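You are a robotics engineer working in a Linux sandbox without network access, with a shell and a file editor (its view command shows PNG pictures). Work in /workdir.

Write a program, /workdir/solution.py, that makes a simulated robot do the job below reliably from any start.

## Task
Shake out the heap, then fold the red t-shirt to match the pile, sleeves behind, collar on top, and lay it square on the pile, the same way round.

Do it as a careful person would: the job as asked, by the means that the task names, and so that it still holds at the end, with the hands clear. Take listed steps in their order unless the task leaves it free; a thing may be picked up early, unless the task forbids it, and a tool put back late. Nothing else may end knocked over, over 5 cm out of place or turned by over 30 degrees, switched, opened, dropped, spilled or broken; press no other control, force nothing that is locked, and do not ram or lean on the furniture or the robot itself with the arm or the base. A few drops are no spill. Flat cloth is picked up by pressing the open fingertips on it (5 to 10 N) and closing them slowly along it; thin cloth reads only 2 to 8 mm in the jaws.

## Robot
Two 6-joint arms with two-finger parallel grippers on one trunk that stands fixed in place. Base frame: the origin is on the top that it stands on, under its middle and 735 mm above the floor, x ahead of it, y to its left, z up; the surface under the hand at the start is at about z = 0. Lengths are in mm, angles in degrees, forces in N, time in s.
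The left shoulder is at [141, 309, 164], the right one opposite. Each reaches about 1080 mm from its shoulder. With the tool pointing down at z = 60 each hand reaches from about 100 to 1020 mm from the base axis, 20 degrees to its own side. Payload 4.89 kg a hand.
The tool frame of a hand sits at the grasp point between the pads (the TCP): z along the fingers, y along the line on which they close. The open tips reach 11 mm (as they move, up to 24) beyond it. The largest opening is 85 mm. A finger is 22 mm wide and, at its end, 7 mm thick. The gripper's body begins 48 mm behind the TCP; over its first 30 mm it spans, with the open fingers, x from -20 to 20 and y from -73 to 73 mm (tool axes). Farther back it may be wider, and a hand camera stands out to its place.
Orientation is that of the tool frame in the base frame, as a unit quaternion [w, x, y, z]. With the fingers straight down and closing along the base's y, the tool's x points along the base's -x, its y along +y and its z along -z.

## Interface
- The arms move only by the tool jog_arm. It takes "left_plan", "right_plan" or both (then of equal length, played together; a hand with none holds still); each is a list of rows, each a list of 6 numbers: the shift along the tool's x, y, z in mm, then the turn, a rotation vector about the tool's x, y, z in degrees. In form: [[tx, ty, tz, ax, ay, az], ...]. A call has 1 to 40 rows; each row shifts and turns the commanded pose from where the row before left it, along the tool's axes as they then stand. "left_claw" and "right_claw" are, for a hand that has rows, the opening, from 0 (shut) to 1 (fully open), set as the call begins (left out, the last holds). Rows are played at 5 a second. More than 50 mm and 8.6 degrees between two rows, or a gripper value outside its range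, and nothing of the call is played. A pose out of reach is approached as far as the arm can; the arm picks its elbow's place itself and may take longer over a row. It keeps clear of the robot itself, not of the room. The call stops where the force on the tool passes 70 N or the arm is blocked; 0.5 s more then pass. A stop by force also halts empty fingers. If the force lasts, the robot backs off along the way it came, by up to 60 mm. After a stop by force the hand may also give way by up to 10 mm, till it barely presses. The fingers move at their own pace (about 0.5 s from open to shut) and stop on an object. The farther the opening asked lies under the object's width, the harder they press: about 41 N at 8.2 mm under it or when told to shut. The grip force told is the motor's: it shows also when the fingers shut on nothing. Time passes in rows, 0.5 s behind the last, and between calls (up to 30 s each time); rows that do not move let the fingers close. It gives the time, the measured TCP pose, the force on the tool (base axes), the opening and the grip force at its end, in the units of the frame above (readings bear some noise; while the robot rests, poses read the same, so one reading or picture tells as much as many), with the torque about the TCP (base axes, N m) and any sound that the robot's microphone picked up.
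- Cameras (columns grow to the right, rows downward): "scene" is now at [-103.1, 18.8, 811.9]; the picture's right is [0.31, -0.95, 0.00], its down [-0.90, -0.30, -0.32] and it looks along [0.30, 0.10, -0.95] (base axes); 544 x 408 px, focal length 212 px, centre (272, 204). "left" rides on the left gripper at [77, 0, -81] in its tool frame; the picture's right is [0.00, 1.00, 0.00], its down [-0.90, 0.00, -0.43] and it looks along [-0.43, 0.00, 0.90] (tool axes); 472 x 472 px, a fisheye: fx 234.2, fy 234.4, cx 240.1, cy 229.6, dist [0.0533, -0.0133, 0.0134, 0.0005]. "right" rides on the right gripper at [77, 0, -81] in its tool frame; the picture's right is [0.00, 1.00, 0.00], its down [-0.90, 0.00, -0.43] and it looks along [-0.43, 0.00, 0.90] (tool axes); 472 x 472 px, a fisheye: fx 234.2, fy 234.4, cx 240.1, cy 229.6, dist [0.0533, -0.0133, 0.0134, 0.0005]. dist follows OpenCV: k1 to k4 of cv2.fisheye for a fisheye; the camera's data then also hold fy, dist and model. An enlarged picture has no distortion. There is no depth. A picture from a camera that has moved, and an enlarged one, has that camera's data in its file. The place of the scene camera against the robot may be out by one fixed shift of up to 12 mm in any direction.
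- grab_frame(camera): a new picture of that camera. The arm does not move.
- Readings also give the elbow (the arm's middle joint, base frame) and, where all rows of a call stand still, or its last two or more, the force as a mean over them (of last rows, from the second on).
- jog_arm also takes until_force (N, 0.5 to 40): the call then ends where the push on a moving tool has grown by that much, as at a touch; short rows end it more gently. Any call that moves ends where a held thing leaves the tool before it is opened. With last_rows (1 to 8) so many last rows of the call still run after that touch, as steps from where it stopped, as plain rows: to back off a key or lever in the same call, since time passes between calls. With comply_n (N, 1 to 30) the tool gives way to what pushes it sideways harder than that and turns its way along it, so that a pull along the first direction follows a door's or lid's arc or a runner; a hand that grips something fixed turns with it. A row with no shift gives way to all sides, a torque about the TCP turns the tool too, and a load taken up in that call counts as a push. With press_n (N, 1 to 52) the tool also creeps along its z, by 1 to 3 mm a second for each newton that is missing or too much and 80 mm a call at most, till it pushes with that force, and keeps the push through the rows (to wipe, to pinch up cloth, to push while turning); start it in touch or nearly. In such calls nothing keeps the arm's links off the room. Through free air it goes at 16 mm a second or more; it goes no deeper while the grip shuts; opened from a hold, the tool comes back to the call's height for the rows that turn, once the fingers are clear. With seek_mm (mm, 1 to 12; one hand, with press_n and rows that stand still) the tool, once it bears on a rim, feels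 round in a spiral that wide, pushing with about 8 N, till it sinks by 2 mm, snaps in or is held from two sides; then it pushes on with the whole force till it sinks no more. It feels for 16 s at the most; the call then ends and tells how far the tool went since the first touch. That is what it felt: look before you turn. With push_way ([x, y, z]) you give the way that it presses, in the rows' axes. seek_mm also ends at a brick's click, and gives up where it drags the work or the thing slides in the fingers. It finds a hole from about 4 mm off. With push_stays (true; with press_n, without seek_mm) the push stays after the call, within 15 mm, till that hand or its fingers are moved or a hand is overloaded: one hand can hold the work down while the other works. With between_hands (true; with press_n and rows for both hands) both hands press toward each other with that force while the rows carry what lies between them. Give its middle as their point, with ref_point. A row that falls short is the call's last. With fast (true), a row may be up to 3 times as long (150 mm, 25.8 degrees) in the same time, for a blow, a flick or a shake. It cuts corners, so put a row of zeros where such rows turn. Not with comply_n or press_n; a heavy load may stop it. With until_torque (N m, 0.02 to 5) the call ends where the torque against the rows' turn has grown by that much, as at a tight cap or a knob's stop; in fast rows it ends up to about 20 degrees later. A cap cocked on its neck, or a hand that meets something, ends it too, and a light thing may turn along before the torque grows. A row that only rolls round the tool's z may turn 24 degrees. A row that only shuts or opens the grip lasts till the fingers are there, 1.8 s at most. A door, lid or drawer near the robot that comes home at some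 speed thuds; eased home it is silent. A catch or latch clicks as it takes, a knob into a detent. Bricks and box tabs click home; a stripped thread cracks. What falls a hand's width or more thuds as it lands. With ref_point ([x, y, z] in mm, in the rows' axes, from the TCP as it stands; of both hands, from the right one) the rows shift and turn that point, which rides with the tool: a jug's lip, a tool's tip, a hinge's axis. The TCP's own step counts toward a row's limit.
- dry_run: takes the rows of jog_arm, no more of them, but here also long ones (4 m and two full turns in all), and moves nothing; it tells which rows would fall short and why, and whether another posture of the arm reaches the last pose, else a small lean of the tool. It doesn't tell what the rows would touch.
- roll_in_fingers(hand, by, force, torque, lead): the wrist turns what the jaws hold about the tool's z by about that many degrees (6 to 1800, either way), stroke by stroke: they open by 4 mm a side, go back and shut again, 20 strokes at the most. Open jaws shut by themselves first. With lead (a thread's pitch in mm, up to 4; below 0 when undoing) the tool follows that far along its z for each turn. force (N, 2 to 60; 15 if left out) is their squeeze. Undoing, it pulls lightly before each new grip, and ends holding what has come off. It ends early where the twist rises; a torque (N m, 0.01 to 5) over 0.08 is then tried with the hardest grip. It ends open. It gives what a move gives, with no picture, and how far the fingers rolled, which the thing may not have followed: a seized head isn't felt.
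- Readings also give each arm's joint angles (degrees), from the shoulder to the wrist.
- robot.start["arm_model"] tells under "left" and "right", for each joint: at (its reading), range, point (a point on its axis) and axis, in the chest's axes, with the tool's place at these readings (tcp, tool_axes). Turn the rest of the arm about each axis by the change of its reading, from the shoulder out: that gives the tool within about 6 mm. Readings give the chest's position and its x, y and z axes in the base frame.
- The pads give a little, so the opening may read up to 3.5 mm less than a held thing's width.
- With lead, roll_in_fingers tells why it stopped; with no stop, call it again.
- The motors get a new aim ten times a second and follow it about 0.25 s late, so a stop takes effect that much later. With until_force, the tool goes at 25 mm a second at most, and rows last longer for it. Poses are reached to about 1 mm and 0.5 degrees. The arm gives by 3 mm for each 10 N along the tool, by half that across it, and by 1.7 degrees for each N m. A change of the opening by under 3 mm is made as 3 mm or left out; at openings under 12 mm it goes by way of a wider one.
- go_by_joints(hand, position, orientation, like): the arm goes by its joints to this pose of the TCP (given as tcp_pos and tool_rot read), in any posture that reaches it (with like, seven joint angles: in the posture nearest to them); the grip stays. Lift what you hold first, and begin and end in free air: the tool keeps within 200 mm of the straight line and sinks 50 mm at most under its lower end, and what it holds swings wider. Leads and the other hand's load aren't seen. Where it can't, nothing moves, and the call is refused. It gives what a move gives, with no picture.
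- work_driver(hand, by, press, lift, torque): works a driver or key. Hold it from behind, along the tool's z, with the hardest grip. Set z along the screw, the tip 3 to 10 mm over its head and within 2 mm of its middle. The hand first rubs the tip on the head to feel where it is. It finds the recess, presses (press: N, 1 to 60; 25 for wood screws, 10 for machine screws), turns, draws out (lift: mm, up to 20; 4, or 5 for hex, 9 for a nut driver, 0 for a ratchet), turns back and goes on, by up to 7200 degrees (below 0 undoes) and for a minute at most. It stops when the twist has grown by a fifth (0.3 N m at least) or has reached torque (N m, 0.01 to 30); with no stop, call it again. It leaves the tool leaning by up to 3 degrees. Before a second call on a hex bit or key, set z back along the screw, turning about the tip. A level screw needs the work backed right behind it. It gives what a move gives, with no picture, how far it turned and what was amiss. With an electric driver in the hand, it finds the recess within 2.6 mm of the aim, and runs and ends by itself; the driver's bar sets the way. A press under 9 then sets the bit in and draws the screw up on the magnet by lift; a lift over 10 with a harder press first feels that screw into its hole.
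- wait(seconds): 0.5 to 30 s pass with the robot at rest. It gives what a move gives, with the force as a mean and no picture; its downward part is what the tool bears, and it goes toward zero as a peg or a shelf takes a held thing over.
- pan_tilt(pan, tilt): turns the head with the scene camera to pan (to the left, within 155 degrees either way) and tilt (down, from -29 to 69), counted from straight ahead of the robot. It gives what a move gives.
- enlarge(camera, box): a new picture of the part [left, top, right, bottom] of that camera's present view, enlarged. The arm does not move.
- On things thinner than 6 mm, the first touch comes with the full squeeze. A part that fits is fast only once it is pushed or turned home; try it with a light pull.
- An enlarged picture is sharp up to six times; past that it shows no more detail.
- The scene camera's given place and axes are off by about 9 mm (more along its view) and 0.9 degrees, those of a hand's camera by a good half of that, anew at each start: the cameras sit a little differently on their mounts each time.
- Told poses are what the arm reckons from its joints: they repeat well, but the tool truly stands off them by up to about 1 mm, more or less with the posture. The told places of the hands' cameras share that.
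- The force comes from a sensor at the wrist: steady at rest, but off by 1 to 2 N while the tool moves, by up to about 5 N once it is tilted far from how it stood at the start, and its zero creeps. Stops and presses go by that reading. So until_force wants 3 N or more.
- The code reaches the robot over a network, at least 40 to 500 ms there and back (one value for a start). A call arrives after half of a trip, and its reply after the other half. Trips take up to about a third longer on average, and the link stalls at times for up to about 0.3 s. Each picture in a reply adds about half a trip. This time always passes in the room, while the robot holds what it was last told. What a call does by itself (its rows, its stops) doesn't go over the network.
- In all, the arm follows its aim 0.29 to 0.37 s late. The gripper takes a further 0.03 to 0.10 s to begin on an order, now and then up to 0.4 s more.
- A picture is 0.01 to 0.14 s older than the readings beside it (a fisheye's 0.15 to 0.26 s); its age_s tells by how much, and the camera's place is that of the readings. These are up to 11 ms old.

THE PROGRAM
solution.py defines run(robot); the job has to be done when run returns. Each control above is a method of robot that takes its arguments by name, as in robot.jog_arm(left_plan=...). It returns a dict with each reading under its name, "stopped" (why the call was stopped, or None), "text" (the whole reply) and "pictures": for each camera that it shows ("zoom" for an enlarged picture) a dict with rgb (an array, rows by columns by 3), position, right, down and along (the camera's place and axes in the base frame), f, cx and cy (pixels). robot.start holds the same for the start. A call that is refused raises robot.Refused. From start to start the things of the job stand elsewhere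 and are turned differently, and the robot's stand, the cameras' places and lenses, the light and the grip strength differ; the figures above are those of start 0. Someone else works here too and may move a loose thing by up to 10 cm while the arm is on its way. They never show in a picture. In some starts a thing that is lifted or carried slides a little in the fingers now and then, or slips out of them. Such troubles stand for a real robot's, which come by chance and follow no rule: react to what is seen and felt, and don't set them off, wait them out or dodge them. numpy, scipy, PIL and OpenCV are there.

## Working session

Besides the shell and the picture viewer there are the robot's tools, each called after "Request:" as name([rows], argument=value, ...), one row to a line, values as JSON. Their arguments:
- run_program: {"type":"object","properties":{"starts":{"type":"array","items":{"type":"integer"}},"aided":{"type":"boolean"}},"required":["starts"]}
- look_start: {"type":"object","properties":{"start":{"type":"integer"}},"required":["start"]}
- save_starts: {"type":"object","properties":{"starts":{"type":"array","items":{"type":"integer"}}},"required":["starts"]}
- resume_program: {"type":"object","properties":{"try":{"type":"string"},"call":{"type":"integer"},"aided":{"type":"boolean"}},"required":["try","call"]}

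Start 0 reads:
time: 0.0
left_tcp_pos: [526.2, 594.6, 262.3]
left_tool_rot: [0.0, 0.0, 1.0, 0.0]
left_force: [0.0, 0.0, 0.0]
left_moment: [0.0, 0.0, 0.0]
left_gripper_width: 85.1
left_grasp_force: 0.0
left_joint angles: [-36.2, -0.5, 0.0, 103.0, 102.5, 90.0, -36.2]
left_elbow: [61.0, 412.0, 589.0]
right_tcp_pos: [474.7, 5.8, 246.3]
right_tool_rot: [0.0, 0.0, 1.0, 0.0]
right_force: [0.0, 0.0, 0.0]
right_moment: [0.0, 0.0, 0.0]
right_gripper_width: 85.1
right_grasp_force: 0.1
right_joint angles: [32.7, 13.3, 0.0, 89.9, 103.2, 90.0, 32.8]
right_elbow: [137.8, -360.9, 578.0]
chest position: [0.1, 0.0, 164.0]
chest axes: [[1.0, 0.0, 0.0], [0.0, 1.0, 0.0], [0.0, 0.0, 1.0]]
head pan, tilt: [18.3, 71.6]
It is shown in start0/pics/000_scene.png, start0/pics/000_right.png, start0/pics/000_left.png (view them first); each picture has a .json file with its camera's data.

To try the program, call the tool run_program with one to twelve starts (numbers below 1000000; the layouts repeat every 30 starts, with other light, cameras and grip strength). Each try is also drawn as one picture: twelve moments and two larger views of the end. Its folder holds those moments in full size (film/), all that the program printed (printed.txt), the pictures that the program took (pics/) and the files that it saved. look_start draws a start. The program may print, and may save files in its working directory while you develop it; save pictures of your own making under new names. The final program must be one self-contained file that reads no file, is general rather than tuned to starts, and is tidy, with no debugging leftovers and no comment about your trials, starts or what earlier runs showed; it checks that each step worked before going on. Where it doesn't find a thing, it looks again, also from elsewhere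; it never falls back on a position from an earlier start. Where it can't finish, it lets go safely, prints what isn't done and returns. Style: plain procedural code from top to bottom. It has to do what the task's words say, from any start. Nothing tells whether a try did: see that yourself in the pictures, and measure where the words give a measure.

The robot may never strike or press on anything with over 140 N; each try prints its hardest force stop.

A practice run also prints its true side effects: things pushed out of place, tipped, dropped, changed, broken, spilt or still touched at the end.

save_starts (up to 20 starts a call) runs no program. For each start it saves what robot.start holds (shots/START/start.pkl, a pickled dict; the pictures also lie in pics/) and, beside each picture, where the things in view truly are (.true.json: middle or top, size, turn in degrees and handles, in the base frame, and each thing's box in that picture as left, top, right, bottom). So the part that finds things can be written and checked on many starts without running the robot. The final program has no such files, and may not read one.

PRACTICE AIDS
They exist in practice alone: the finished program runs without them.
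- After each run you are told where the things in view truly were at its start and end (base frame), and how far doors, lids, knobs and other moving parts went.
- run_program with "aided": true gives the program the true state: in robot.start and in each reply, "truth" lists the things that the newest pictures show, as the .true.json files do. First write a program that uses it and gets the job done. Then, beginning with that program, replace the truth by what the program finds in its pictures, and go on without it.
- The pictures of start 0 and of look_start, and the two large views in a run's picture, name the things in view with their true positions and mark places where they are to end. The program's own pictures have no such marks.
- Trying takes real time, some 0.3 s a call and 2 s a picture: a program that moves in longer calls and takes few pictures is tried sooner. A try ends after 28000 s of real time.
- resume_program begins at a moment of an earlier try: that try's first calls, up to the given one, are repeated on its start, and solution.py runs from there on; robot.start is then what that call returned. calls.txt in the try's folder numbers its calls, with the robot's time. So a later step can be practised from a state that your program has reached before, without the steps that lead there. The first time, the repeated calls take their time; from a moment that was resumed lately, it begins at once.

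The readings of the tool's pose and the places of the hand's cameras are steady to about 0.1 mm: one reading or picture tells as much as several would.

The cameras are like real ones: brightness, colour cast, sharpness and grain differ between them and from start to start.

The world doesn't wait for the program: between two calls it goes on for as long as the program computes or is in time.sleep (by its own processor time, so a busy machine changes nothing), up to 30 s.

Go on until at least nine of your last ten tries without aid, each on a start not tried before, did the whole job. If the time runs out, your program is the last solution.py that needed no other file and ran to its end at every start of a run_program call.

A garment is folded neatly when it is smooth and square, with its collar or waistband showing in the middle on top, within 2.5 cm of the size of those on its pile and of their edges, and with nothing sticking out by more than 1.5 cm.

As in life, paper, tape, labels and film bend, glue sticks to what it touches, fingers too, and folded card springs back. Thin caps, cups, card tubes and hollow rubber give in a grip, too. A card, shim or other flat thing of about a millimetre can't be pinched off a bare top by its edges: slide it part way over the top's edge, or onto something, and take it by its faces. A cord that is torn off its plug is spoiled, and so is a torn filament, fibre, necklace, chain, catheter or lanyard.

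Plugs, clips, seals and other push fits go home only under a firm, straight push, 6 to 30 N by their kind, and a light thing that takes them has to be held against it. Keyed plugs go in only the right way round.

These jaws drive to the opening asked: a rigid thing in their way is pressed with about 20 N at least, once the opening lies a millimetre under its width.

```bash
cd /workdir; ls -laR . | head -50; cat start0/pics/*.json; nproc; free -g; python3 -c "import cv2, scipy, numpy; print(cv2.__version__, scipy.__version__, numpy.__version__)"
```

```text
.:
total 16
drwxr-xr-x  4 agent agent 4096 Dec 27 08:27 .
drwxr-xr-x 22 root  root  4096 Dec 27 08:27 ..
drwxr-xr-x  2 agent agent 4096 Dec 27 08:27 pics
drwxr-xr-x  3 agent agent 4096 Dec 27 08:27 start0

./pics:
total 8
drwxr-xr-x 2 agent agent 4096 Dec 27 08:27 .
drwxr-xr-x 4 agent agent 4096 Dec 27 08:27 ..

./start0:
total 12
drwxr-xr-x 3 agent agent 4096 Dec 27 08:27 .
drwxr-xr-x 4 agent agent 4096 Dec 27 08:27 ..
drwxr-xr-x 2 agent agent 4096 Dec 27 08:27 pics

./start0/pics:
total 920
drwxr-xr-x 2 agent agent   4096 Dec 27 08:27 .
drwxr-xr-x 3 agent agent   4096 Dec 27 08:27 ..
-rw-r--r-- 1 agent agent    266 Jan  1  1970 000_left.json
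-rw-r--r-- 1 agent agent 287832 Jan  1  1970 000_left.png
-rw-r--r-- 1 agent agent    264 Jan  1  1970 000_right.json
-rw-r--r-- 1 agent agent 287571 Jan  1  1970 000_right.png
-rw-r--r-- 1 agent agent    194 Jan  1  1970 000_scene.json
-rw-r--r-- 1 agent agent 339355 Jan  1  1970 000_scene.png
{"position": [448.7, 595.0, 344.3], "right": [-0.0, 1.0, 0.0021], "down": [0.9031, -0.0008, 0.4295], "along": [0.4295, 0.0019, -0.9031], "f": 234.2, "cx": 240.1, "cy": 229.6, "fy": 234.4, "dist": [0.0533, -0.0133, 0.0134, 0.0005], "model": "fisheye", "age_s": 0.223}{"position": [397.8, 5.9, 326.9], "right": [0.0001, 1.0, 0.0025], "down": [0.903, -0.0012, 0.4297], "along": [0.4297, 0.0022, -0.903], "f": 234.2, "cx": 240.1, "cy": 229.6, "fy": 234.4, "dist": [0.0533, -0.0133, 0.0134, 0.0005], "model": "fisheye", "age_s": 0.204}{"position": [-103.1, 18.8, 811.9], "right": [0.3134, -0.9496, 0.0], "down": [-0.9013, -0.2975, -0.315], "along": [0.2991, 0.0987, -0.9491], "f": 212.2, "cx": 272.0, "cy": 204.0, "age_s": 0.036}2
               total        used        free      shared  buff/cache   available
Mem:               3           0           3           0           0           3
Swap:              0           0           0
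4.12.0 1.16.1 2.3.5
```

View /workdir/start0/pics/000_scene.png

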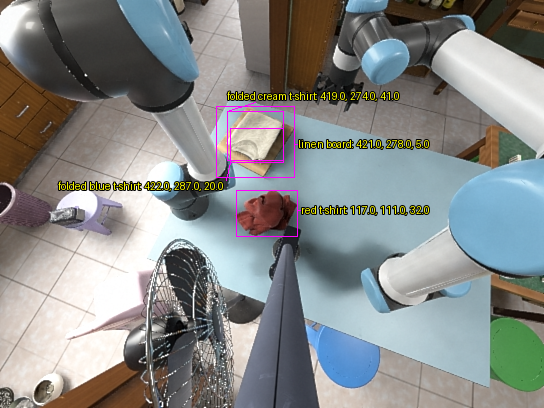

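View /workdir/start0/pics/000_right.png

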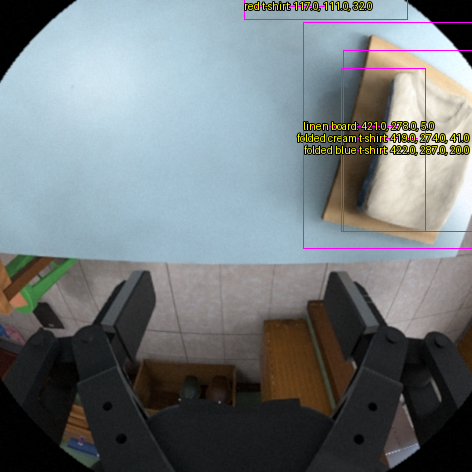

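View /workdir/start0/pics/000_left.png

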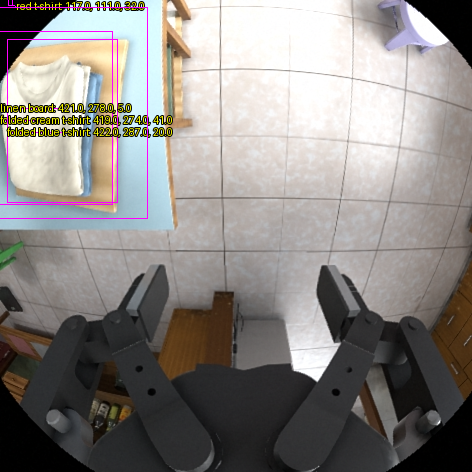

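Request:
save_starts(starts=[0,1,2,3,4,5,6,7,8,9,10,11,12,13,14,15,16,17,18,19])

```text
shots/0: start.pkl, pics/000_scene.true.json, pics/000_right.true.json, pics/000_left.true.json
shots/1: start.pkl, pics/000_scene.true.json, pics/000_right.true.json, pics/000_left.true.json
shots/2: start.pkl, pics/000_scene.true.json, pics/000_right.true.json, pics/000_left.true.json
shots/3: start.pkl, pics/000_scene.true.json, pics/000_right.true.json, pics/000_left.true.json
shots/4: start.pkl, pics/000_scene.true.json, pics/000_right.true.json, pics/000_left.true.json
shots/5: start.pkl, pics/000_scene.true.json, pics/000_right.true.json, pics/000_left.true.json
shots/6: start.pkl, pics/000_scene.true.json, pics/000_right.true.json, pics/000_left.true.json
shots/7: start.pkl, pics/000_scene.true.json, pics/000_right.true.json, pics/000_left.true.json
shots/8: start.pkl, pics/000_scene.true.json, pics/000_right.true.json, pics/000_left.true.json
shots/9: start.pkl, pics/000_scene.true.json, pics/000_right.true.json, pics/000_left.true.json
shots/10: start.pkl, pics/000_scene.true.json, pics/000_right.true.json, pics/000_left.true.json
shots/11: start.pkl, pics/000_scene.true.json, pics/000_right.true.json, pics/000_left.true.json
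shots/12: start.pkl, pics/000_scene.true.json, pics/000_right.true.json, pics/000_left.true.json
shots/13: start.pkl, pics/000_scene.true.json, pics/000_right.true.json, pics/000_left.true.json
shots/14: start.pkl, pics/000_scene.true.json, pics/000_right.true.json, pics/000_left.true.json
shots/15: start.pkl, pics/000_scene.true.json, pics/000_right.true.json, pics/000_left.true.json
shots/16: start.pkl, pics/000_scene.true.json, pics/000_right.true.json, pics/000_left.true.json
shots/17: start.pkl, pics/000_scene.true.json, pics/000_right.true.json, pics/000_left.true.json
shots/18: start.pkl, pics/000_scene.true.json, pics/000_right.true.json, pics/000_left.true.json
shots/19: start.pkl, pics/000_scene.true.json, pics/000_right.true.json, pics/000_left.true.json
```

Request:
look_start(start=1)

```text
time: 0.0
left_tcp_pos: [422.8, 457.6, 312.0]
left_tool_rot: [0.0, 0.0, 1.0, 0.0]
left_force: [0.0, 0.0, 0.0]
left_moment: [0.0, 0.0, 0.0]
left_gripper_width: 85.1
left_grasp_force: 0.1
left_joint angles: [-27.4, -21.1, 0.0, 112.0, 90.9, 90.0, -27.4]
left_elbow: [-72.0, 343.0, 560.9]
right_tcp_pos: [474.8, 5.5, 250.6]
right_tool_rot: [0.0, 0.0, 1.0, 0.0]
right_force: [0.0, 0.0, 0.0]
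right_moment: [0.0, 0.0, 0.0]
right_gripper_width: 85.1
right_grasp_force: 0.1
right_joint angles: [32.7, 13.1, 0.0, 89.4, 102.5, 90.0, 32.7]
right_elbow: [137.1, -362.0, 578.0]
chest position: [-0.1, -0.0, 164.2]
chest axes: [[1.0, 0.0, 0.0], [0.0, 1.0, 0.0], [0.0, 0.0, 1.0]]
head pan, tilt: [53.1, 68.8]
pictures: runs/002_start1/pics/000_scene.png, runs/002_start1/pics/000_right.png, runs/002_start1/pics/000_left.png
```

Request:
save_starts(starts=[20,21,22,23,24,25,26,27,28,29])

```text
shots/20: start.pkl, pics/000_scene.true.json, pics/000_right.true.json, pics/000_left.true.json
shots/21: start.pkl, pics/000_scene.true.json, pics/000_right.true.json, pics/000_left.true.json
shots/22: start.pkl, pics/000_scene.true.json, pics/000_right.true.json, pics/000_left.true.json
shots/23: start.pkl, pics/000_scene.true.json, pics/000_right.true.json, pics/000_left.true.json
shots/24: start.pkl, pics/000_scene.true.json, pics/000_right.true.json, pics/000_left.true.json
shots/25: start.pkl, pics/000_scene.true.json, pics/000_right.true.json, pics/000_left.true.json
shots/26: start.pkl, pics/000_scene.true.json, pics/000_right.true.json, pics/000_left.true.json
shots/27: start.pkl, pics/000_scene.true.json, pics/000_right.true.json, pics/000_left.true.json
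shots/28: start.pkl, pics/000_scene.true.json, pics/000_right.true.json, pics/000_left.true.json
shots/29: start.pkl, pics/000_scene.true.json, pics/000_right.true.json, pics/000_left.true.json
```

```bash
cd /workdir; cat shots/0/pics/000_scene.true.json; echo; python3 -c "
import pickle
s=pickle.load(open('shots/0/start.pkl','rb'))
for k,v in s.items():
    if k=='pictures':
        for c,p in v.items(): print(c,{a:(b.shape if hasattr(b,'shape') and b.ndim>1 else b) for a,b in p.items()})
    else: print(k,':',v)
"
```

```text
{"time_s": 0.0, "things": [{"name": "red t-shirt", "centre": [117.0, 111.0, 32.0], "corners": [[19.0, 155.0, 2.0], [188.0, 11.0, 4.0], [218.0, 60.0, 4.0], [69.0, 228.0, 8.0]], "top_z": 111.0, "own_corners": [[196.0, 115.0, 1.0], [124.0, 106.0, 1.0], [68.0, 209.0, 1.0], [172.0, 34.0, 1.0]], "lies_open": 0.21, "neck": [33.0, 133.0, 5.0], "box": [236, 190, 297, 236]}, {"name": "folded cream t-shirt", "centre": [419.0, 274.0, 41.0], "size": [189.0, 229.0, 21.0], "yaw": 81.0, "tilt": 0, "foot_top_z": [31.0, 52.0], "box": [227, 111, 283, 160]}, {"name": "folded blue t-shirt", "centre": [422.0, 287.0, 20.0], "size": [189.0, 229.0, 21.0], "yaw": 78.0, "tilt": 0, "foot_top_z": [8.0, 32.0], "box": [230, 128, 283, 162]}, {"name": "linen board", "centre": [421.0, 278.0, 5.0], "size": [250.0, 280.0, 10.0], "yaw": 79.0, "tilt": 0, "foot_top_z": [0.0, 10.0], "box": [216, 106, 294, 177]}]}
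stopped : None
text : time: 0.0
left_tcp_pos: [526.2, 594.6, 262.3]
left_tool_rot: [0.0, 0.0, 1.0, 0.0]
left_force: [0.0, 0.0, 0.0]
left_moment: [0.0, 0.0, 0.0]
left_gripper_width: 85.1
left_grasp_force: 0.0
left_joint angles: [-36.2, -0.5, 0.0, 103.0, 102.5, 90.0, -36.2]
left_elbow: [61.0, 412.0, 589.0]
right_tcp_pos: [474.7, 5.8, 246.3]
right_tool_rot: [0.0, 0.0, 1.0, 0.0]
right_force: [0.0, 0.0, 0.0]
right_moment: [0.0, 0.0, 0.0]
right_gripper_width: 85.1
right_grasp_force: 0.1
right_joint angles: [32.7, 13.3, 0.0, 89.9, 103.2, 90.0, 32.8]
right_elbow: [137.8, -360.9, 578.0]
chest position: [0.1, 0.0, 164.0]
chest axes: [[1.0, 0.0, 0.0], [0.0, 1.0, 0.0], [0.0, 0.0, 1.0]]
head pan, tilt: [18.3, 71.6]
time : 0.0
left_tcp_pos : [526.2, 594.6, 262.3]
left_tool_rot : [0.0, 0.0, 1.0, 0.0]
left_force : [0.0, 0.0, 0.0]
left_moment : [0.0, 0.0, 0.0]
left_gripper_width : 85.1
left_grasp_force : 0.0
left_joint angles : [-36.2, -0.5, 0.0, 103.0, 102.5, 90.0, -36.2]
left_elbow : [61.0, 412.0, 589.0]
right_tcp_pos : [474.7, 5.8, 246.3]
right_tool_rot : [0.0, 0.0, 1.0, 0.0]
right_force : [0.0, 0.0, 0.0]
right_moment : [0.0, 0.0, 0.0]
right_gripper_width : 85.1
right_grasp_force : 0.1
right_joint angles : [32.7, 13.3, 0.0, 89.9, 103.2, 90.0, 32.8]
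right_elbow : [137.8, -360.9, 578.0]
chest position : [0.1, 0.0, 164.0]
chest axes : [[1.0, 0.0, 0.0], [0.0, 1.0, 0.0], [0.0, 0.0, 1.0]]
head pan, tilt : [18.3, 71.6]
scene {'position': array([-103.1,   18.8,  811.9]), 'right': array([ 0.3134, -0.9496,  0.    ]), 'down': array([-0.9013, -0.2975, -0.315 ]), 'along': array([ 0.2991,  0.0987, -0.9491]), 'f': 212.2, 'cx': 272.0, 'cy': 204.0, 'age_s': 0.036, 'rgb': (408, 544, 3)}
right {'position': array([397.8,   5.9, 326.9]), 'right': array([1.0e-04, 1.0e+00, 2.5e-03]), 'down': array([ 0.903 , -0.0012,  0.4297]), 'along': array([ 0.4297,  0.0022, -0.903 ]), 'f': 234.2, 'cx': 240.1, 'cy': 229.6, 'fy': 234.4, 'dist': array([ 0.0533, -0.0133,  0.0134,  0.0005]), 'model': 'fisheye', 'age_s': 0.204, 'rgb': (472, 472, 3)}
left {'position': array([448.7, 595. , 344.3]), 'right': array([-0.    ,  1.    ,  0.0021]), 'down': array([ 9.031e-01, -8.000e-04,  4.295e-01]), 'along': array([ 0.4295,  0.0019, -0.9031]), 'f': 234.2, 'cx': 240.1, 'cy': 229.6, 'fy': 234.4, 'dist': array([ 0.0533, -0.0133,  0.0134,  0.0005]), 'model': 'fisheye', 'age_s': 0.223, 'rgb': (472, 472, 3)}
arm_model : {'left': {'at': [-36.17, -0.46, 0.0, 102.95, 102.52, 89.99, -36.22], 'range': [[-170.0, 170.0], [-95.0, 112.0], [0.0, 0.0], [2.0, 164.0], [-66.0, 273.0], [-170.0, 170.0], [-175.0, 175.0]], 'point': [[60.0, 420.0, 0.0], [141.5, 308.6, 0.0], [141.5, 308.6, 0.0], [61.4, 412.3, 425.0], [370.3, 638.2, 340.2], [445.3, 535.7, 340.2], [526.1, 594.7, 240.2]], 'axis': [[0.0, 0.0, -1.0], [-0.5902, 0.8072, 0.0], [0.0, 0.0, 0.0], [-0.5902, 0.8072, 0.0], [0.5902, -0.8072, 0.0], [0.8072, 0.5902, 0.0005], [-0.0005, -0.0001, 1.0]], 'slides': [False, False, False, False, False, False, False], 'tcp': [526.1, 594.8, 98.2], 'tool_axes': [[-1.0, 0.0008, -0.0005], [0.0008, 1.0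, 0.0001], [0.0005, 0.0001, -1.0]]}, 'right': {'at': [32.73, 13.26, 0.0, 89.93, 103.24, 90.02, 32.77], 'range': [[-170.0, 170.0], [-95.0, 112.0], [0.0, 0.0], [2.0, 164.0], [-66.0, 273.0], [-170.0, 170.0], [-175.0, 175.0]], 'point': [[60.0, -420.0, 0.0], [-14.6, -303.9, 0.0], [-14.6, -303.9, 0.0], [138.2, -361.4, 413.7], [459.3, -155.0, 324.2], [390.6, -48.2, 324.2], [474.8, 5.9, 224.3]], 'axis': [[0.0, 0.0, 1.0], [-0.5407, 0.8412, 0.0], [0.0, 0.0, 0.0], [-0.5407, 0.8412, 0.0], [0.5407, -0.8412, 0.0], [-0.8412, -0.5407, -0.0007], [0.0008, 0.0002, -1.0]], 'slides': [False, False, False, False, False, False, False], 'tcp': [474.9, 5.9, 82.2], 'tool_axes': [[-1.0, 0.0007, -0.0008], [0.0007, 1.0, 0.0002], [0.0008, 0.0002, -1.0]]}}
```

View /workdir/runs/002_start1/pics/000_scene.png

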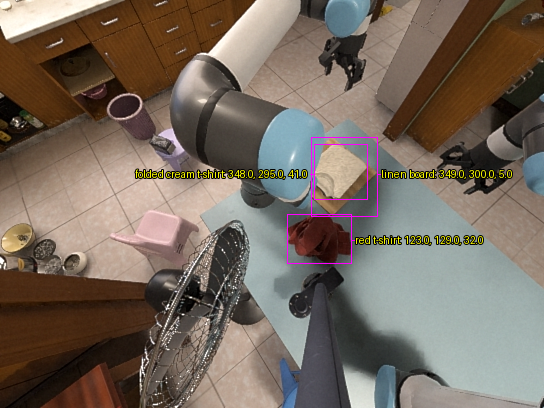

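```bash
cd /workdir; python3 -c "
import pickle,json,numpy as np,cv2
ims=[]
for i in range(30):
    s=pickle.load(open(f'shots/{i}/start.pkl','rb'))
    t=json.load(open(f'shots/{i}/pics/000_scene.true.json'))
    print(i, 'L',s['left_tcp_pos'],'R',s['right_tcp_pos'],s['head pan, tilt'], s['pictures']['scene']['f'],s['pictures']['scene']['position'])
    for th in t['things']:
        print('    ',th['name'],th['centre'],th.get('size'),th.get('yaw'),th.get('lies_open'),th.get('top_z'))
    im=s['pictures']['scene']['rgb'][:,:,::-1].copy()
    cv2.putText(im,str(i),(10,30),0,1,(0,255,255),2)
    ims.append(im)
for k in range(0,30,12):
    sub=ims[k:k+12]
    while len(sub)<12: sub.append(np.zeros_like(ims[0]))
    cv2.imwrite(f'/tmp/m{k}.png',np.vstack([np.hstack(sub[j:j+3]) for j in range(0,12,3)]))
"
```

```text
0 L [526.2, 594.6, 262.3] R [474.7, 5.8, 246.3] [18.3, 71.6] 212.2 [-103.1   18.8  811.9]
     red t-shirt [117.0, 111.0, 32.0] None None 0.21 111.0
     folded cream t-shirt [419.0, 274.0, 41.0] [189.0, 229.0, 21.0] 81.0 None None
     folded blue t-shirt [422.0, 287.0, 20.0] [189.0, 229.0, 21.0] 78.0 None None
     linen board [421.0, 278.0, 5.0] [250.0, 280.0, 10.0] 79.0 None None
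1 L [422.8, 457.6, 312.0] R [474.8, 5.5, 250.6] [53.1, 68.8] 221.8 [-121.    51.9  815.1]
     red t-shirt [123.0, 129.0, 32.0] None None 0.21 111.0
     folded cream t-shirt [348.0, 295.0, 41.0] [189.0, 229.0, 21.0] 97.0 None None
     folded blue t-shirt [346.0, 299.0, 20.0] [189.0, 229.0, 21.0] 95.0 None None
     linen board [349.0, 300.0, 5.0] [250.0, 280.0, 10.0] 96.0 None None
2 L [452.0, 640.5, 284.2] R [471.1, 56.6, 250.8] [17.6, 65.2] 247.9 [-92.5  21.4 819.3]
     red t-shirt [117.0, 111.0, 32.0] None None 0.21 111.0
     folded cream t-shirt [408.0, 309.0, 41.0] [189.0, 229.0, 21.0] 95.0 None None
     folded blue t-shirt [406.0, 314.0, 20.0] [189.0, 229.0, 21.0] 93.0 None None
     linen board [409.0, 314.0, 5.0] [250.0, 280.0, 10.0] 94.0 None None
3 L [434.4, 455.0, 304.2] R [470.3, 62.7, 288.8] [20.4, 67.7] 214.5 [-97.5  23.2 816.2]
     red t-shirt [123.0, 129.0, 32.0] None None 0.21 111.0
     folded cream t-shirt [396.0, 247.0, 41.0] [189.0, 229.0, 21.0] 95.0 None None
     folded blue t-shirt [394.0, 253.0, 20.0] [189.0, 229.0, 21.0] 92.0 None None
     linen board [397.0, 252.0, 5.0] [250.0, 280.0, 10.0] 94.0 None None
4 L [398.4, 575.0, 238.9] R [473.1, 35.6, 239.2] [42.3, 68.8] 216.4 [-112.    43.7  815.1]
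     red t-shirt [123.0, 129.0, 32.0] None None 0.21 111.0
     folded cream t-shirt [384.0, 213.0, 41.0] [189.0, 229.0, 21.0] 81.0 None None
     folded blue t-shirt [387.0, 226.0, 20.0] [189.0, 229.0, 21.0] 78.0 None None
     linen board [386.0, 217.0, 5.0] [250.0, 280.0, 10.0] 79.0 None None
5 L [432.1, 517.7, 303.6] R [474.0, 23.2, 245.9] [20.5, 71.6] 253.3 [-103.9   21.   811.9]
     red t-shirt [123.0, 129.0, 32.0] None None 0.21 111.0
     folded cream t-shirt [423.0, 260.0, 41.0] [189.0, 229.0, 21.0] 96.0 None None
     folded blue t-shirt [420.0, 265.0, 20.0] [189.0, 229.0, 21.0] 93.0 None None
     linen board [423.0, 265.0, 5.0] [250.0, 280.0, 10.0] 94.0 None None
6 L [408.0, 450.7, 275.4] R [474.4, 2.5, 282.7] [29.3, 69.3] 256.1 [-104.2   31.3  814.5]
     red t-shirt [123.0, 129.0, 32.0] None None 0.21 111.0
     folded cream t-shirt [353.0, 308.0, 41.0] [189.0, 229.0, 21.0] 100.0 None None
     folded blue t-shirt [351.0, 310.0, 20.0] [189.0, 229.0, 21.0] 98.0 None None
     linen board [354.0, 313.0, 5.0] [250.0, 280.0, 10.0] 99.0 None None
7 L [474.8, 614.9, 312.3] R [474.3, 26.3, 247.3] [35.6, 68.8] 247.9 [-107.2   37.7  815.1]
     red t-shirt [117.0, 111.0, 32.0] None None 0.21 111.0
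     folded cream t-shirt [419.0, 290.0, 41.0] [189.0, 229.0, 21.0] 111.0 None None
     folded blue t-shirt [416.0, 297.0, 20.0] [189.0, 229.0, 21.0] 109.0 None None
     linen board [418.0, 295.0, 5.0] [250.0, 280.0, 10.0] 110.0 None None
8 L [495.6, 533.9, 251.7] R [386.7, 38.1, 318.5] [34.0, 71.1] 235.6 [-109.5   34.   812.6]
     red t-shirt [117.0, 111.0, 32.0] None None 0.21 111.0
     folded cream t-shirt [439.0, 182.0, 41.0] [189.0, 229.0, 21.0] 99.0 None None
     folded blue t-shirt [437.0, 185.0, 20.0] [189.0, 229.0, 21.0] 96.0 None None
     linen board [439.0, 187.0, 5.0] [250.0, 280.0, 10.0] 97.0 None None
9 L [541.9, 563.0, 263.4] R [383.3, 65.1, 337.5] [43.7, 68.0] 249.9 [-112.1   45.7  815.9]
     red t-shirt [123.0, 129.0, 32.0] None None 0.21 111.0
     folded cream t-shirt [460.0, 284.0, 41.0] [189.0, 229.0, 21.0] 90.0 None None
     folded blue t-shirt [461.0, 294.0, 20.0] [189.0, 229.0, 21.0] 87.0 None None
     linen board [462.0, 289.0, 5.0] [250.0, 280.0, 10.0] 89.0 None None
10 L [500.6, 615.2, 334.5] R [471.1, 56.7, 265.3] [36.0, 63.6] 230.0 [-100.5   43.1  821.3]
     red t-shirt [117.0, 111.0, 32.0] None None 0.21 111.0
     folded cream t-shirt [373.0, 273.0, 41.0] [189.0, 229.0, 21.0] 95.0 None None
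     folded blue t-shirt [371.0, 279.0, 20.0] [189.0, 229.0, 21.0] 93.0 None None
     linen board [373.0, 279.0, 5.0] [250.0, 280.0, 10.0] 94.0 None None
11 L [416.2, 495.8, 301.3] R [384.2, 57.8, 321.4] [23.5, 71.6] 243.0 [-105.    23.8  812. ]
     red t-shirt [117.0, 111.0, 32.0] None None 0.21 111.0
     folded cream t-shirt [402.0, 284.0, 41.0] [189.0, 229.0, 21.0] 96.0 None None
     folded blue t-shirt [400.0, 288.0, 20.0] [189.0, 229.0, 21.0] 94.0 None None
     linen board [403.0, 289.0, 5.0] [250.0, 280.0, 10.0] 95.0 None None
12 L [361.3, 557.8, 253.4] R [467.3, 82.4, 335.4] [36.0, 69.4] 216.8 [-108.5   37.4  814.3]
     red t-shirt [117.0, 111.0, 32.0] None None 0.21 111.0
     folded cream t-shirt [367.0, 298.0, 41.0] [189.0, 229.0, 21.0] 106.0 None None
     folded blue t-shirt [365.0, 301.0, 20.0] [189.0, 229.0, 21.0] 103.0 None None
     linen board [367.0, 303.0, 5.0] [250.0, 280.0, 10.0] 105.0 None None
13 L [439.4, 475.6, 289.2] R [387.3, 26.4, 328.6] [16.4, 71.6] 252.1 [-102.6   16.9  811.9]
     red t-shirt [123.0, 129.0, 32.0] None None 0.21 111.0
     folded cream t-shirt [394.0, 254.0, 41.0] [189.0, 229.0, 21.0] 92.0 None None
     folded blue t-shirt [394.0, 262.0, 20.0] [189.0, 229.0, 21.0] 89.0 None None
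     linen board [395.0, 259.0, 5.0] [250.0, 280.0, 10.0] 91.0 None None
14 L [406.7, 596.3, 273.5] R [466.1, 89.5, 315.5] [21.8, 71.6] 246.1 [-104.4   22.2  812. ]
     red t-shirt [117.0, 111.0, 32.0] None None 0.21 111.0
     folded cream t-shirt [407.0, 306.0, 41.0] [189.0, 229.0, 21.0] 87.0 None None
     folded blue t-shirt [409.0, 317.0, 20.0] [189.0, 229.0, 21.0] 84.0 None None
     linen board [409.0, 311.0, 5.0] [250.0, 280.0, 10.0] 86.0 None None
15 L [390.8, 516.1, 341.1] R [467.7, 80.0, 334.0] [26.1, 71.6] 273.2 [-106.3   26.4  812. ]
     red t-shirt [117.0, 111.0, 32.0] None None 0.21 111.0
     folded cream t-shirt [401.0, 282.0, 41.0] [189.0, 229.0, 21.0] 100.0 None None
     folded blue t-shirt [399.0, 283.0, 20.0] [189.0, 229.0, 21.0] 98.0 None None
     linen board [402.0, 287.0, 5.0] [250.0, 280.0, 10.0] 99.0 None None
16 L [390.5, 496.2, 296.2] R [385.6, 46.9, 300.0] [35.2, 62.4] 223.9 [-98.5  43.4 822.8]
     red t-shirt [123.0, 129.0, 32.0] None None 0.21 111.0
     folded cream t-shirt [396.0, 249.0, 41.0] [189.0, 229.0, 21.0] 107.0 None None
     folded blue t-shirt [394.0, 252.0, 20.0] [189.0, 229.0, 21.0] 104.0 None None
     linen board [396.0, 254.0, 5.0] [250.0, 280.0, 10.0] 105.0 None None
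17 L [417.5, 513.8, 317.6] R [473.2, 32.4, 297.8] [19.2, 62.5] 234.5 [-89.1  24.7 822.6]
     red t-shirt [117.0, 111.0, 32.0] None None 0.21 111.0
     folded cream t-shirt [366.0, 290.0, 41.0] [189.0, 229.0, 21.0] 75.0 None None
     folded blue t-shirt [371.0, 299.0, 20.0] [189.0, 229.0, 21.0] 73.0 None None
     linen board [369.0, 295.0, 5.0] [250.0, 280.0, 10.0] 74.0 None None
18 L [397.4, 558.8, 280.5] R [383.5, 60.3, 303.6] [22.4, 65.1] 241.0 [-94.2  27.1 819.4]
     red t-shirt [123.0, 129.0, 32.0] None None 0.21 111.0
     folded cream t-shirt [445.0, 220.0, 41.0] [189.0, 229.0, 21.0] 84.0 None None
     folded blue t-shirt [448.0, 234.0, 20.0] [189.0, 229.0, 21.0] 81.0 None None
     linen board [447.0, 225.0, 5.0] [250.0, 280.0, 10.0] 82.0 None None
19 L [334.7, 508.4, 289.9] R [469.7, 66.7, 261.1] [38.0, 66.1] 212.6 [-105.3   42.7  818.2]
     red t-shirt [117.0, 111.0, 32.0] None None 0.21 111.0
     folded cream t-shirt [419.0, 190.0, 41.0] [189.0, 229.0, 21.0] 112.0 None None
     folded blue t-shirt [417.0, 198.0, 20.0] [189.0, 229.0, 21.0] 110.0 None None
     linen board [419.0, 195.0, 5.0] [250.0, 280.0, 10.0] 111.0 None None
20 L [482.9, 505.8, 293.5] R [473.9, 30.0, 274.9] [23.4, 71.6] 248.9 [-105.    23.8  811.9]
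     red t-shirt [123.0, 129.0, 32.0] None None 0.21 111.0
     folded cream t-shirt [374.0, 281.0, 41.0] [189.0, 229.0, 21.0] 78.0 None None
     folded blue t-shirt [378.0, 292.0, 20.0] [189.0, 229.0, 21.0] 76.0 None None
     linen board [376.0, 286.0, 5.0] [250.0, 280.0, 10.0] 77.0 None None
21 L [450.5, 464.9, 266.3] R [472.0, 48.0, 250.5] [32.9, 68.2] 216.2 [-104.7   35.8  815.7]
     red t-shirt [123.0, 129.0, 32.0] None None 0.21 111.0
     folded cream t-shirt [408.0, 267.0, 41.0] [189.0, 229.0, 21.0] 120.0 None None
     folded blue t-shirt [406.0, 278.0, 20.0] [189.0, 229.0, 21.0] 117.0 None None
     linen board [406.0, 272.0, 5.0] [250.0, 280.0, 10.0] 118.0 None None
22 L [452.0, 636.4, 263.2] R [471.9, 49.9, 245.3] [20.3, 62.6] 242.0 [-89.7  25.9 822.5]
     red t-shirt [123.0, 129.0, 32.0] None None 0.21 111.0
     folded cream t-shirt [360.0, 288.0, 41.0] [189.0, 229.0, 21.0] 79.0 None None
     folded blue t-shirt [363.0, 300.0, 20.0] [189.0, 229.0, 21.0] 77.0 None None
     linen board [362.0, 292.0, 5.0] [250.0, 280.0, 10.0] 78.0 None None
23 L [420.9, 474.9, 281.0] R [386.2, 38.8, 335.2] [30.7, 69.6] 273.9 [-105.4   32.4  814.2]
     red t-shirt [117.0, 111.0, 32.0] None None 0.21 111.0
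     folded cream t-shirt [401.0, 221.0, 41.0] [189.0, 229.0, 21.0] 79.0 None None
     folded blue t-shirt [404.0, 233.0, 20.0] [189.0, 229.0, 21.0] 76.0 None None
     linen board [403.0, 226.0, 5.0] [250.0, 280.0, 10.0] 78.0 None None
24 L [376.3, 566.1, 281.5] R [470.4, 60.6, 272.2] [33.5, 68.8] 221.8 [-106.    35.8  815.1]
     red t-shirt [117.0, 111.0, 32.0] None None 0.21 111.0
     folded cream t-shirt [405.0, 206.0, 41.0] [189.0, 229.0, 21.0] 84.0 None None
     folded blue t-shirt [407.0, 220.0, 20.0] [189.0, 229.0, 21.0] 81.0 None None
     linen board [407.0, 211.0, 5.0] [250.0, 280.0, 10.0] 83.0 None None
25 L [397.7, 510.3, 334.8] R [384.8, 57.0, 305.3] [29.4, 66.4] 213.7 [-100.    33.8  817.8]
     red t-shirt [117.0, 111.0, 32.0] None None 0.21 111.0
     folded cream t-shirt [441.0, 277.0, 41.0] [189.0, 229.0, 21.0] 95.0 None None
     folded blue t-shirt [439.0, 283.0, 20.0] [189.0, 229.0, 21.0] 92.0 None None
     linen board [442.0, 282.0, 5.0] [250.0, 280.0, 10.0] 93.0 None None
26 L [413.3, 473.3, 326.5] R [466.2, 90.2, 304.9] [18.8, 59.6] 221.6 [-84.6  25.7 826.7]
     red t-shirt [117.0, 111.0, 32.0] None None 0.21 111.0
     folded cream t-shirt [389.0, 238.0, 41.0] [189.0, 229.0, 21.0] 94.0 None None
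     folded blue t-shirt [387.0, 244.0, 20.0] [189.0, 229.0, 21.0] 91.0 None None
     linen board [390.0, 243.0, 5.0] [250.0, 280.0, 10.0] 93.0 None None
27 L [371.6, 506.5, 330.7] R [386.9, 22.2, 327.9] [24.8, 71.6] 202.7 [-105.6   25.1  811.9]
     red t-shirt [117.0, 111.0, 32.0] None None 0.21 111.0
     folded cream t-shirt [398.0, 321.0, 41.0] [189.0, 229.0, 21.0] 91.0 None None
     folded blue t-shirt [399.0, 330.0, 20.0] [189.0, 229.0, 21.0] 88.0 None None
     linen board [399.0, 326.0, 5.0] [250.0, 280.0, 10.0] 89.0 None None
28 L [419.5, 493.2, 322.2] R [472.5, 45.5, 293.4] [13.2, 71.7] 241.0 [-101.7   13.7  812. ]
     red t-shirt [123.0, 129.0, 32.0] None None 0.21 111.0
     folded cream t-shirt [377.0, 200.0, 41.0] [189.0, 229.0, 21.0] 96.0 None None
     folded blue t-shirt [375.0, 204.0, 20.0] [189.0, 229.0, 21.0] 94.0 None None
     linen board [378.0, 205.0, 5.0] [250.0, 280.0, 10.0] 95.0 None None
29 L [500.7, 576.2, 279.8] R [470.3, 61.5, 260.6] [45.2, 68.8] 274.5 [-114.3   46.1  815. ]
     red t-shirt [123.0, 129.0, 32.0] None None 0.21 111.0
     folded cream t-shirt [388.0, 274.0, 41.0] [189.0, 229.0, 21.0] 93.0 None None
     folded blue t-shirt [387.0, 281.0, 20.0] [189.0, 229.0, 21.0] 90.0 None None
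     linen board [389.0, 279.0, 5.0] [250.0, 280.0, 10.0] 92.0 None None
```

View /tmp/m0.png

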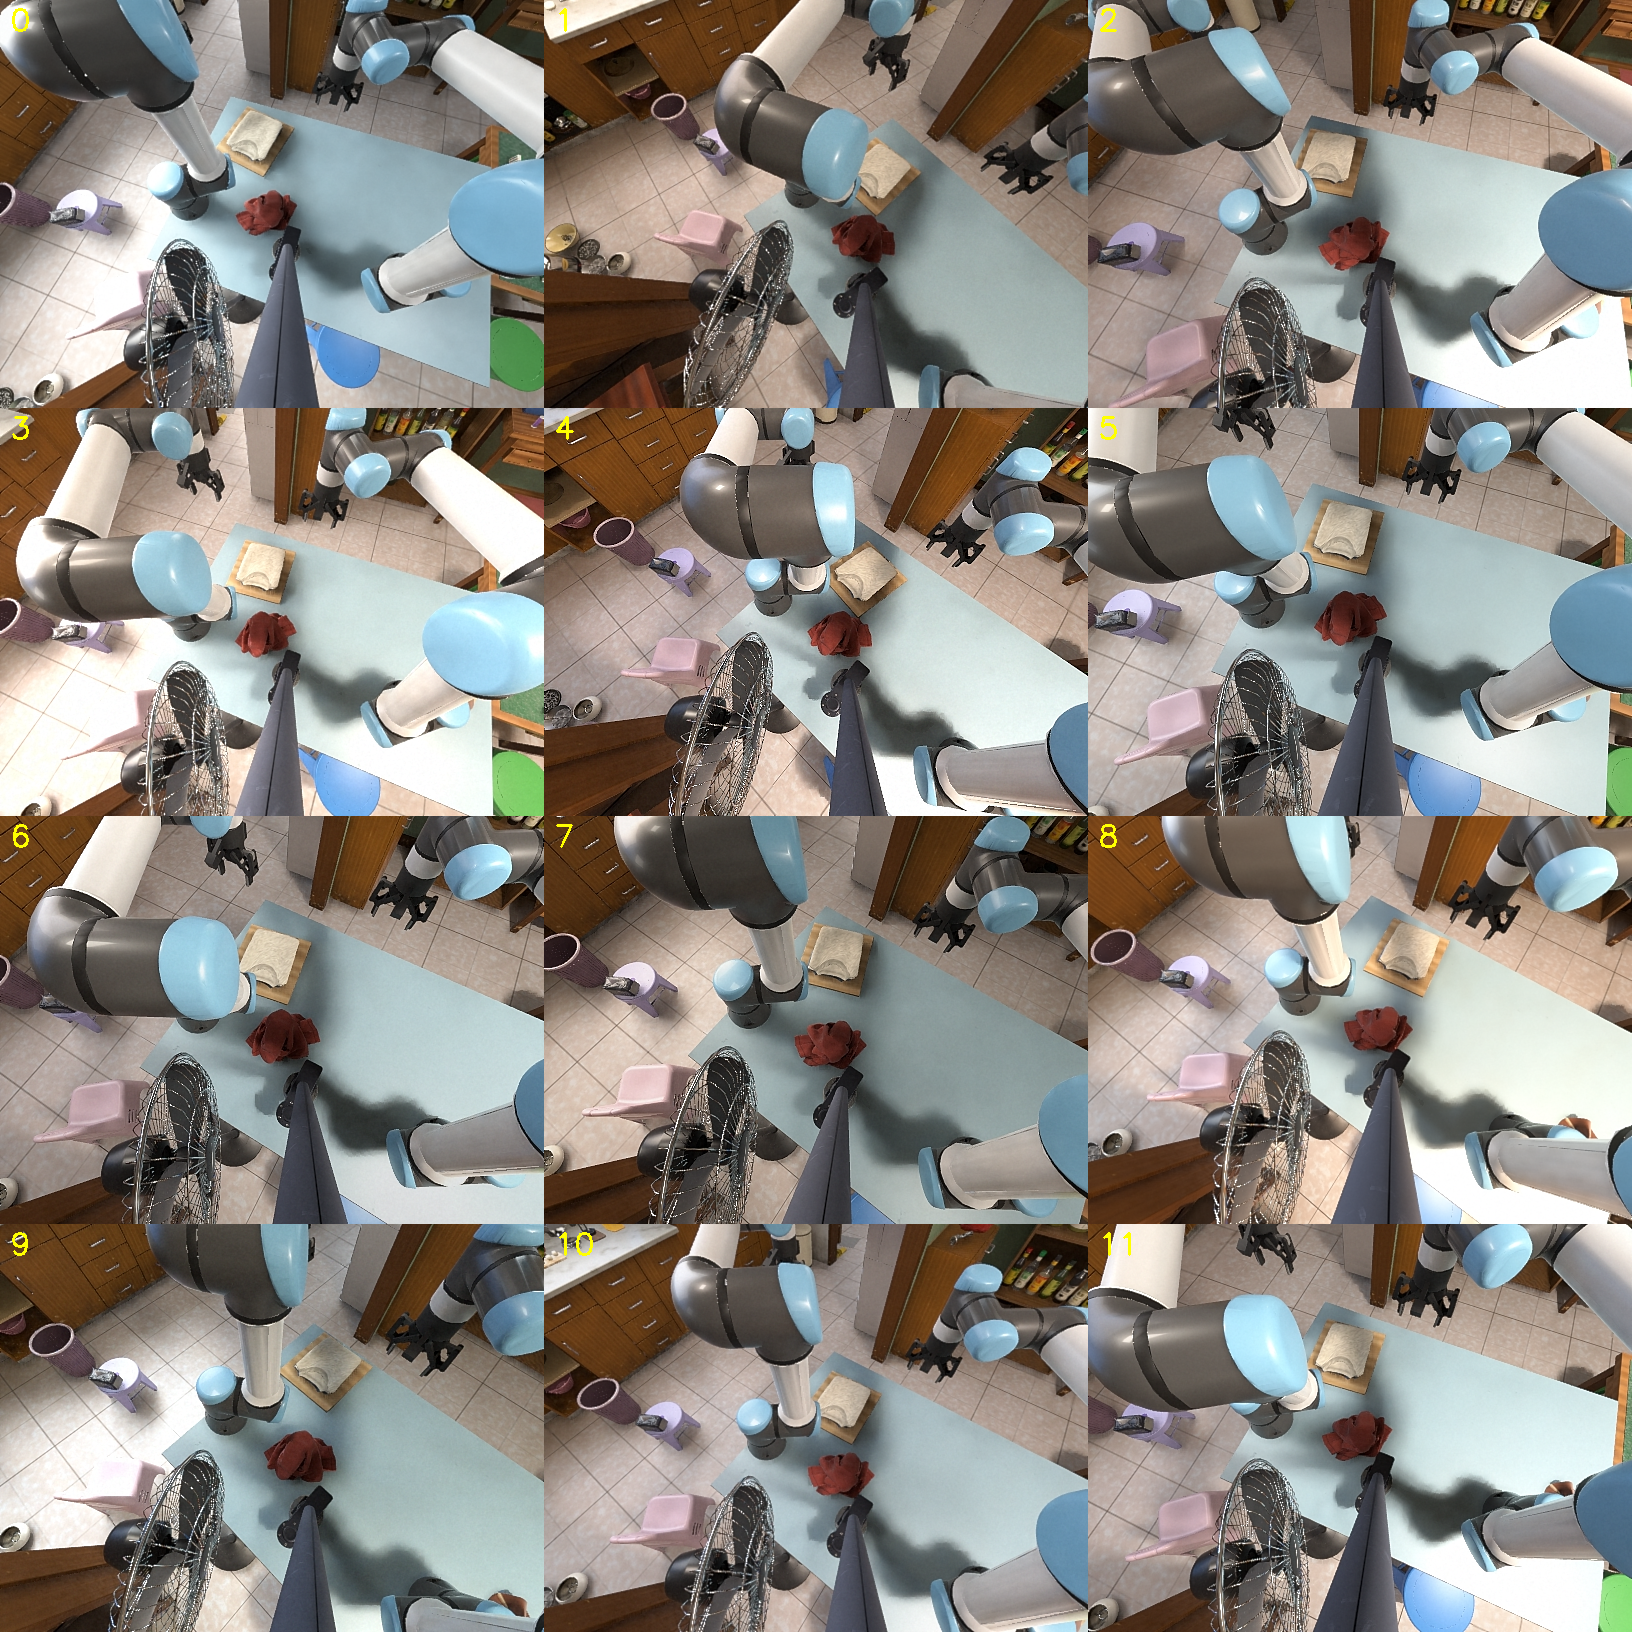

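```bash
cd /workdir; mkdir -p dev; cat > dev/geo.py <<'EOF'
import numpy as np, cv2, json, pickle
def project(cam,P):
    P=np.asarray(P,float)-np.asarray(cam['position'])
    x=P@np.asarray(cam['right']);y=P@np.asarray(cam['down']);z=P@np.asarray(cam['along'])
    if cam.get('model')=='fisheye':
        r=np.hypot(x,y)+1e-9; th=np.arctan2(r,z); k=cam['dist']
        td=th*(1+k[0]*th**2+k[1]*th**4+k[2]*th**6+k[3]*th**8)
        return np.stack([cam['cx']+cam['f']*td*x/r, cam['cy']+cam.get('fy',cam['f'])*td*y/r],-1)
    z=np.maximum(z,1e-3)
    return np.stack([cam['cx']+cam['f']*x/z, cam['cy']+cam['f']*y/z],-1)
def topview(cam,x0=-300,x1=700,y0=-900,y1=600,s=1.0,z=0,grid=True):
    xs=np.arange(x1,x0,-s); ys=np.arange(y1,y0,-s)
    X,Y=np.meshgrid(xs,ys,indexing='ij')
    uv=project(cam,np.stack([X,Y,np.full_like(X,z,dtype=float)],-1)).astype(np.float32)-0.5
    im=cv2.remap(np.ascontiguousarray(cam['rgb'][:,:,::-1]),uv[...,0],uv[...,1],cv2.INTER_CUBIC)
    if grid:
        for x in range(int(np.ceil(x0/100))*100,int(x1),100):
            r=int((x1-x)/s); cv2.putText(im,str(x),(0,r),0,0.4,(0,255,255),1)
            for y in range(int(np.ceil(y0/100))*100,int(y1),100):
                c=int((y1-y)/s); cv2.drawMarker(im,(c,r),(0,255,255),cv2.MARKER_CROSS,6,1)
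        for y in range(int(np.ceil(y0/100))*100,int(y1),100):
            c=int((y1-y)/s); cv2.putText(im,str(y),(c-10,10),0,0.4,(0,255,255),1)
    return im
def load(path):
    cam=json.load(open(path[:-4]+'.json')); cam['rgb']=cv2.imread(path)[:,:,::-1].copy(); return cam
EOF
python3 -c "
import sys; sys.path.insert(0,'dev')
from geo import *
ims=[topview(pickle.load(open(f'shots/{i}/start.pkl','rb'))['pictures']['scene'],s=2,y0=-1000,y1=700) for i in (0,2,19,27)]
cv2.imwrite('/tmp/t.png',np.vstack([np.hstack(ims[:2]),np.hstack(ims[2:])]))
"
cat > solution.py <<'EOF'
import numpy as np, time
def run(robot):
    r=robot.pan_tilt(pan=0,tilt=69); print(r['text'])
    r=robot.grab_frame(camera='scene'); print(r['text'])
    r=robot.enlarge(camera='scene',box=[130,100,260,230]); print(r['text'])
    r=robot.enlarge(camera='scene',box=[190,180,280,270]); print(r['text'])
    r=robot.jog_arm(right_plan=[[40,0,0,0,0,0]]*3); print(r)
    r=robot.dry_run(right_plan=[[40,0,0,0,0,0]]*3); print(r)
EOF
```

```text
(no output)
```

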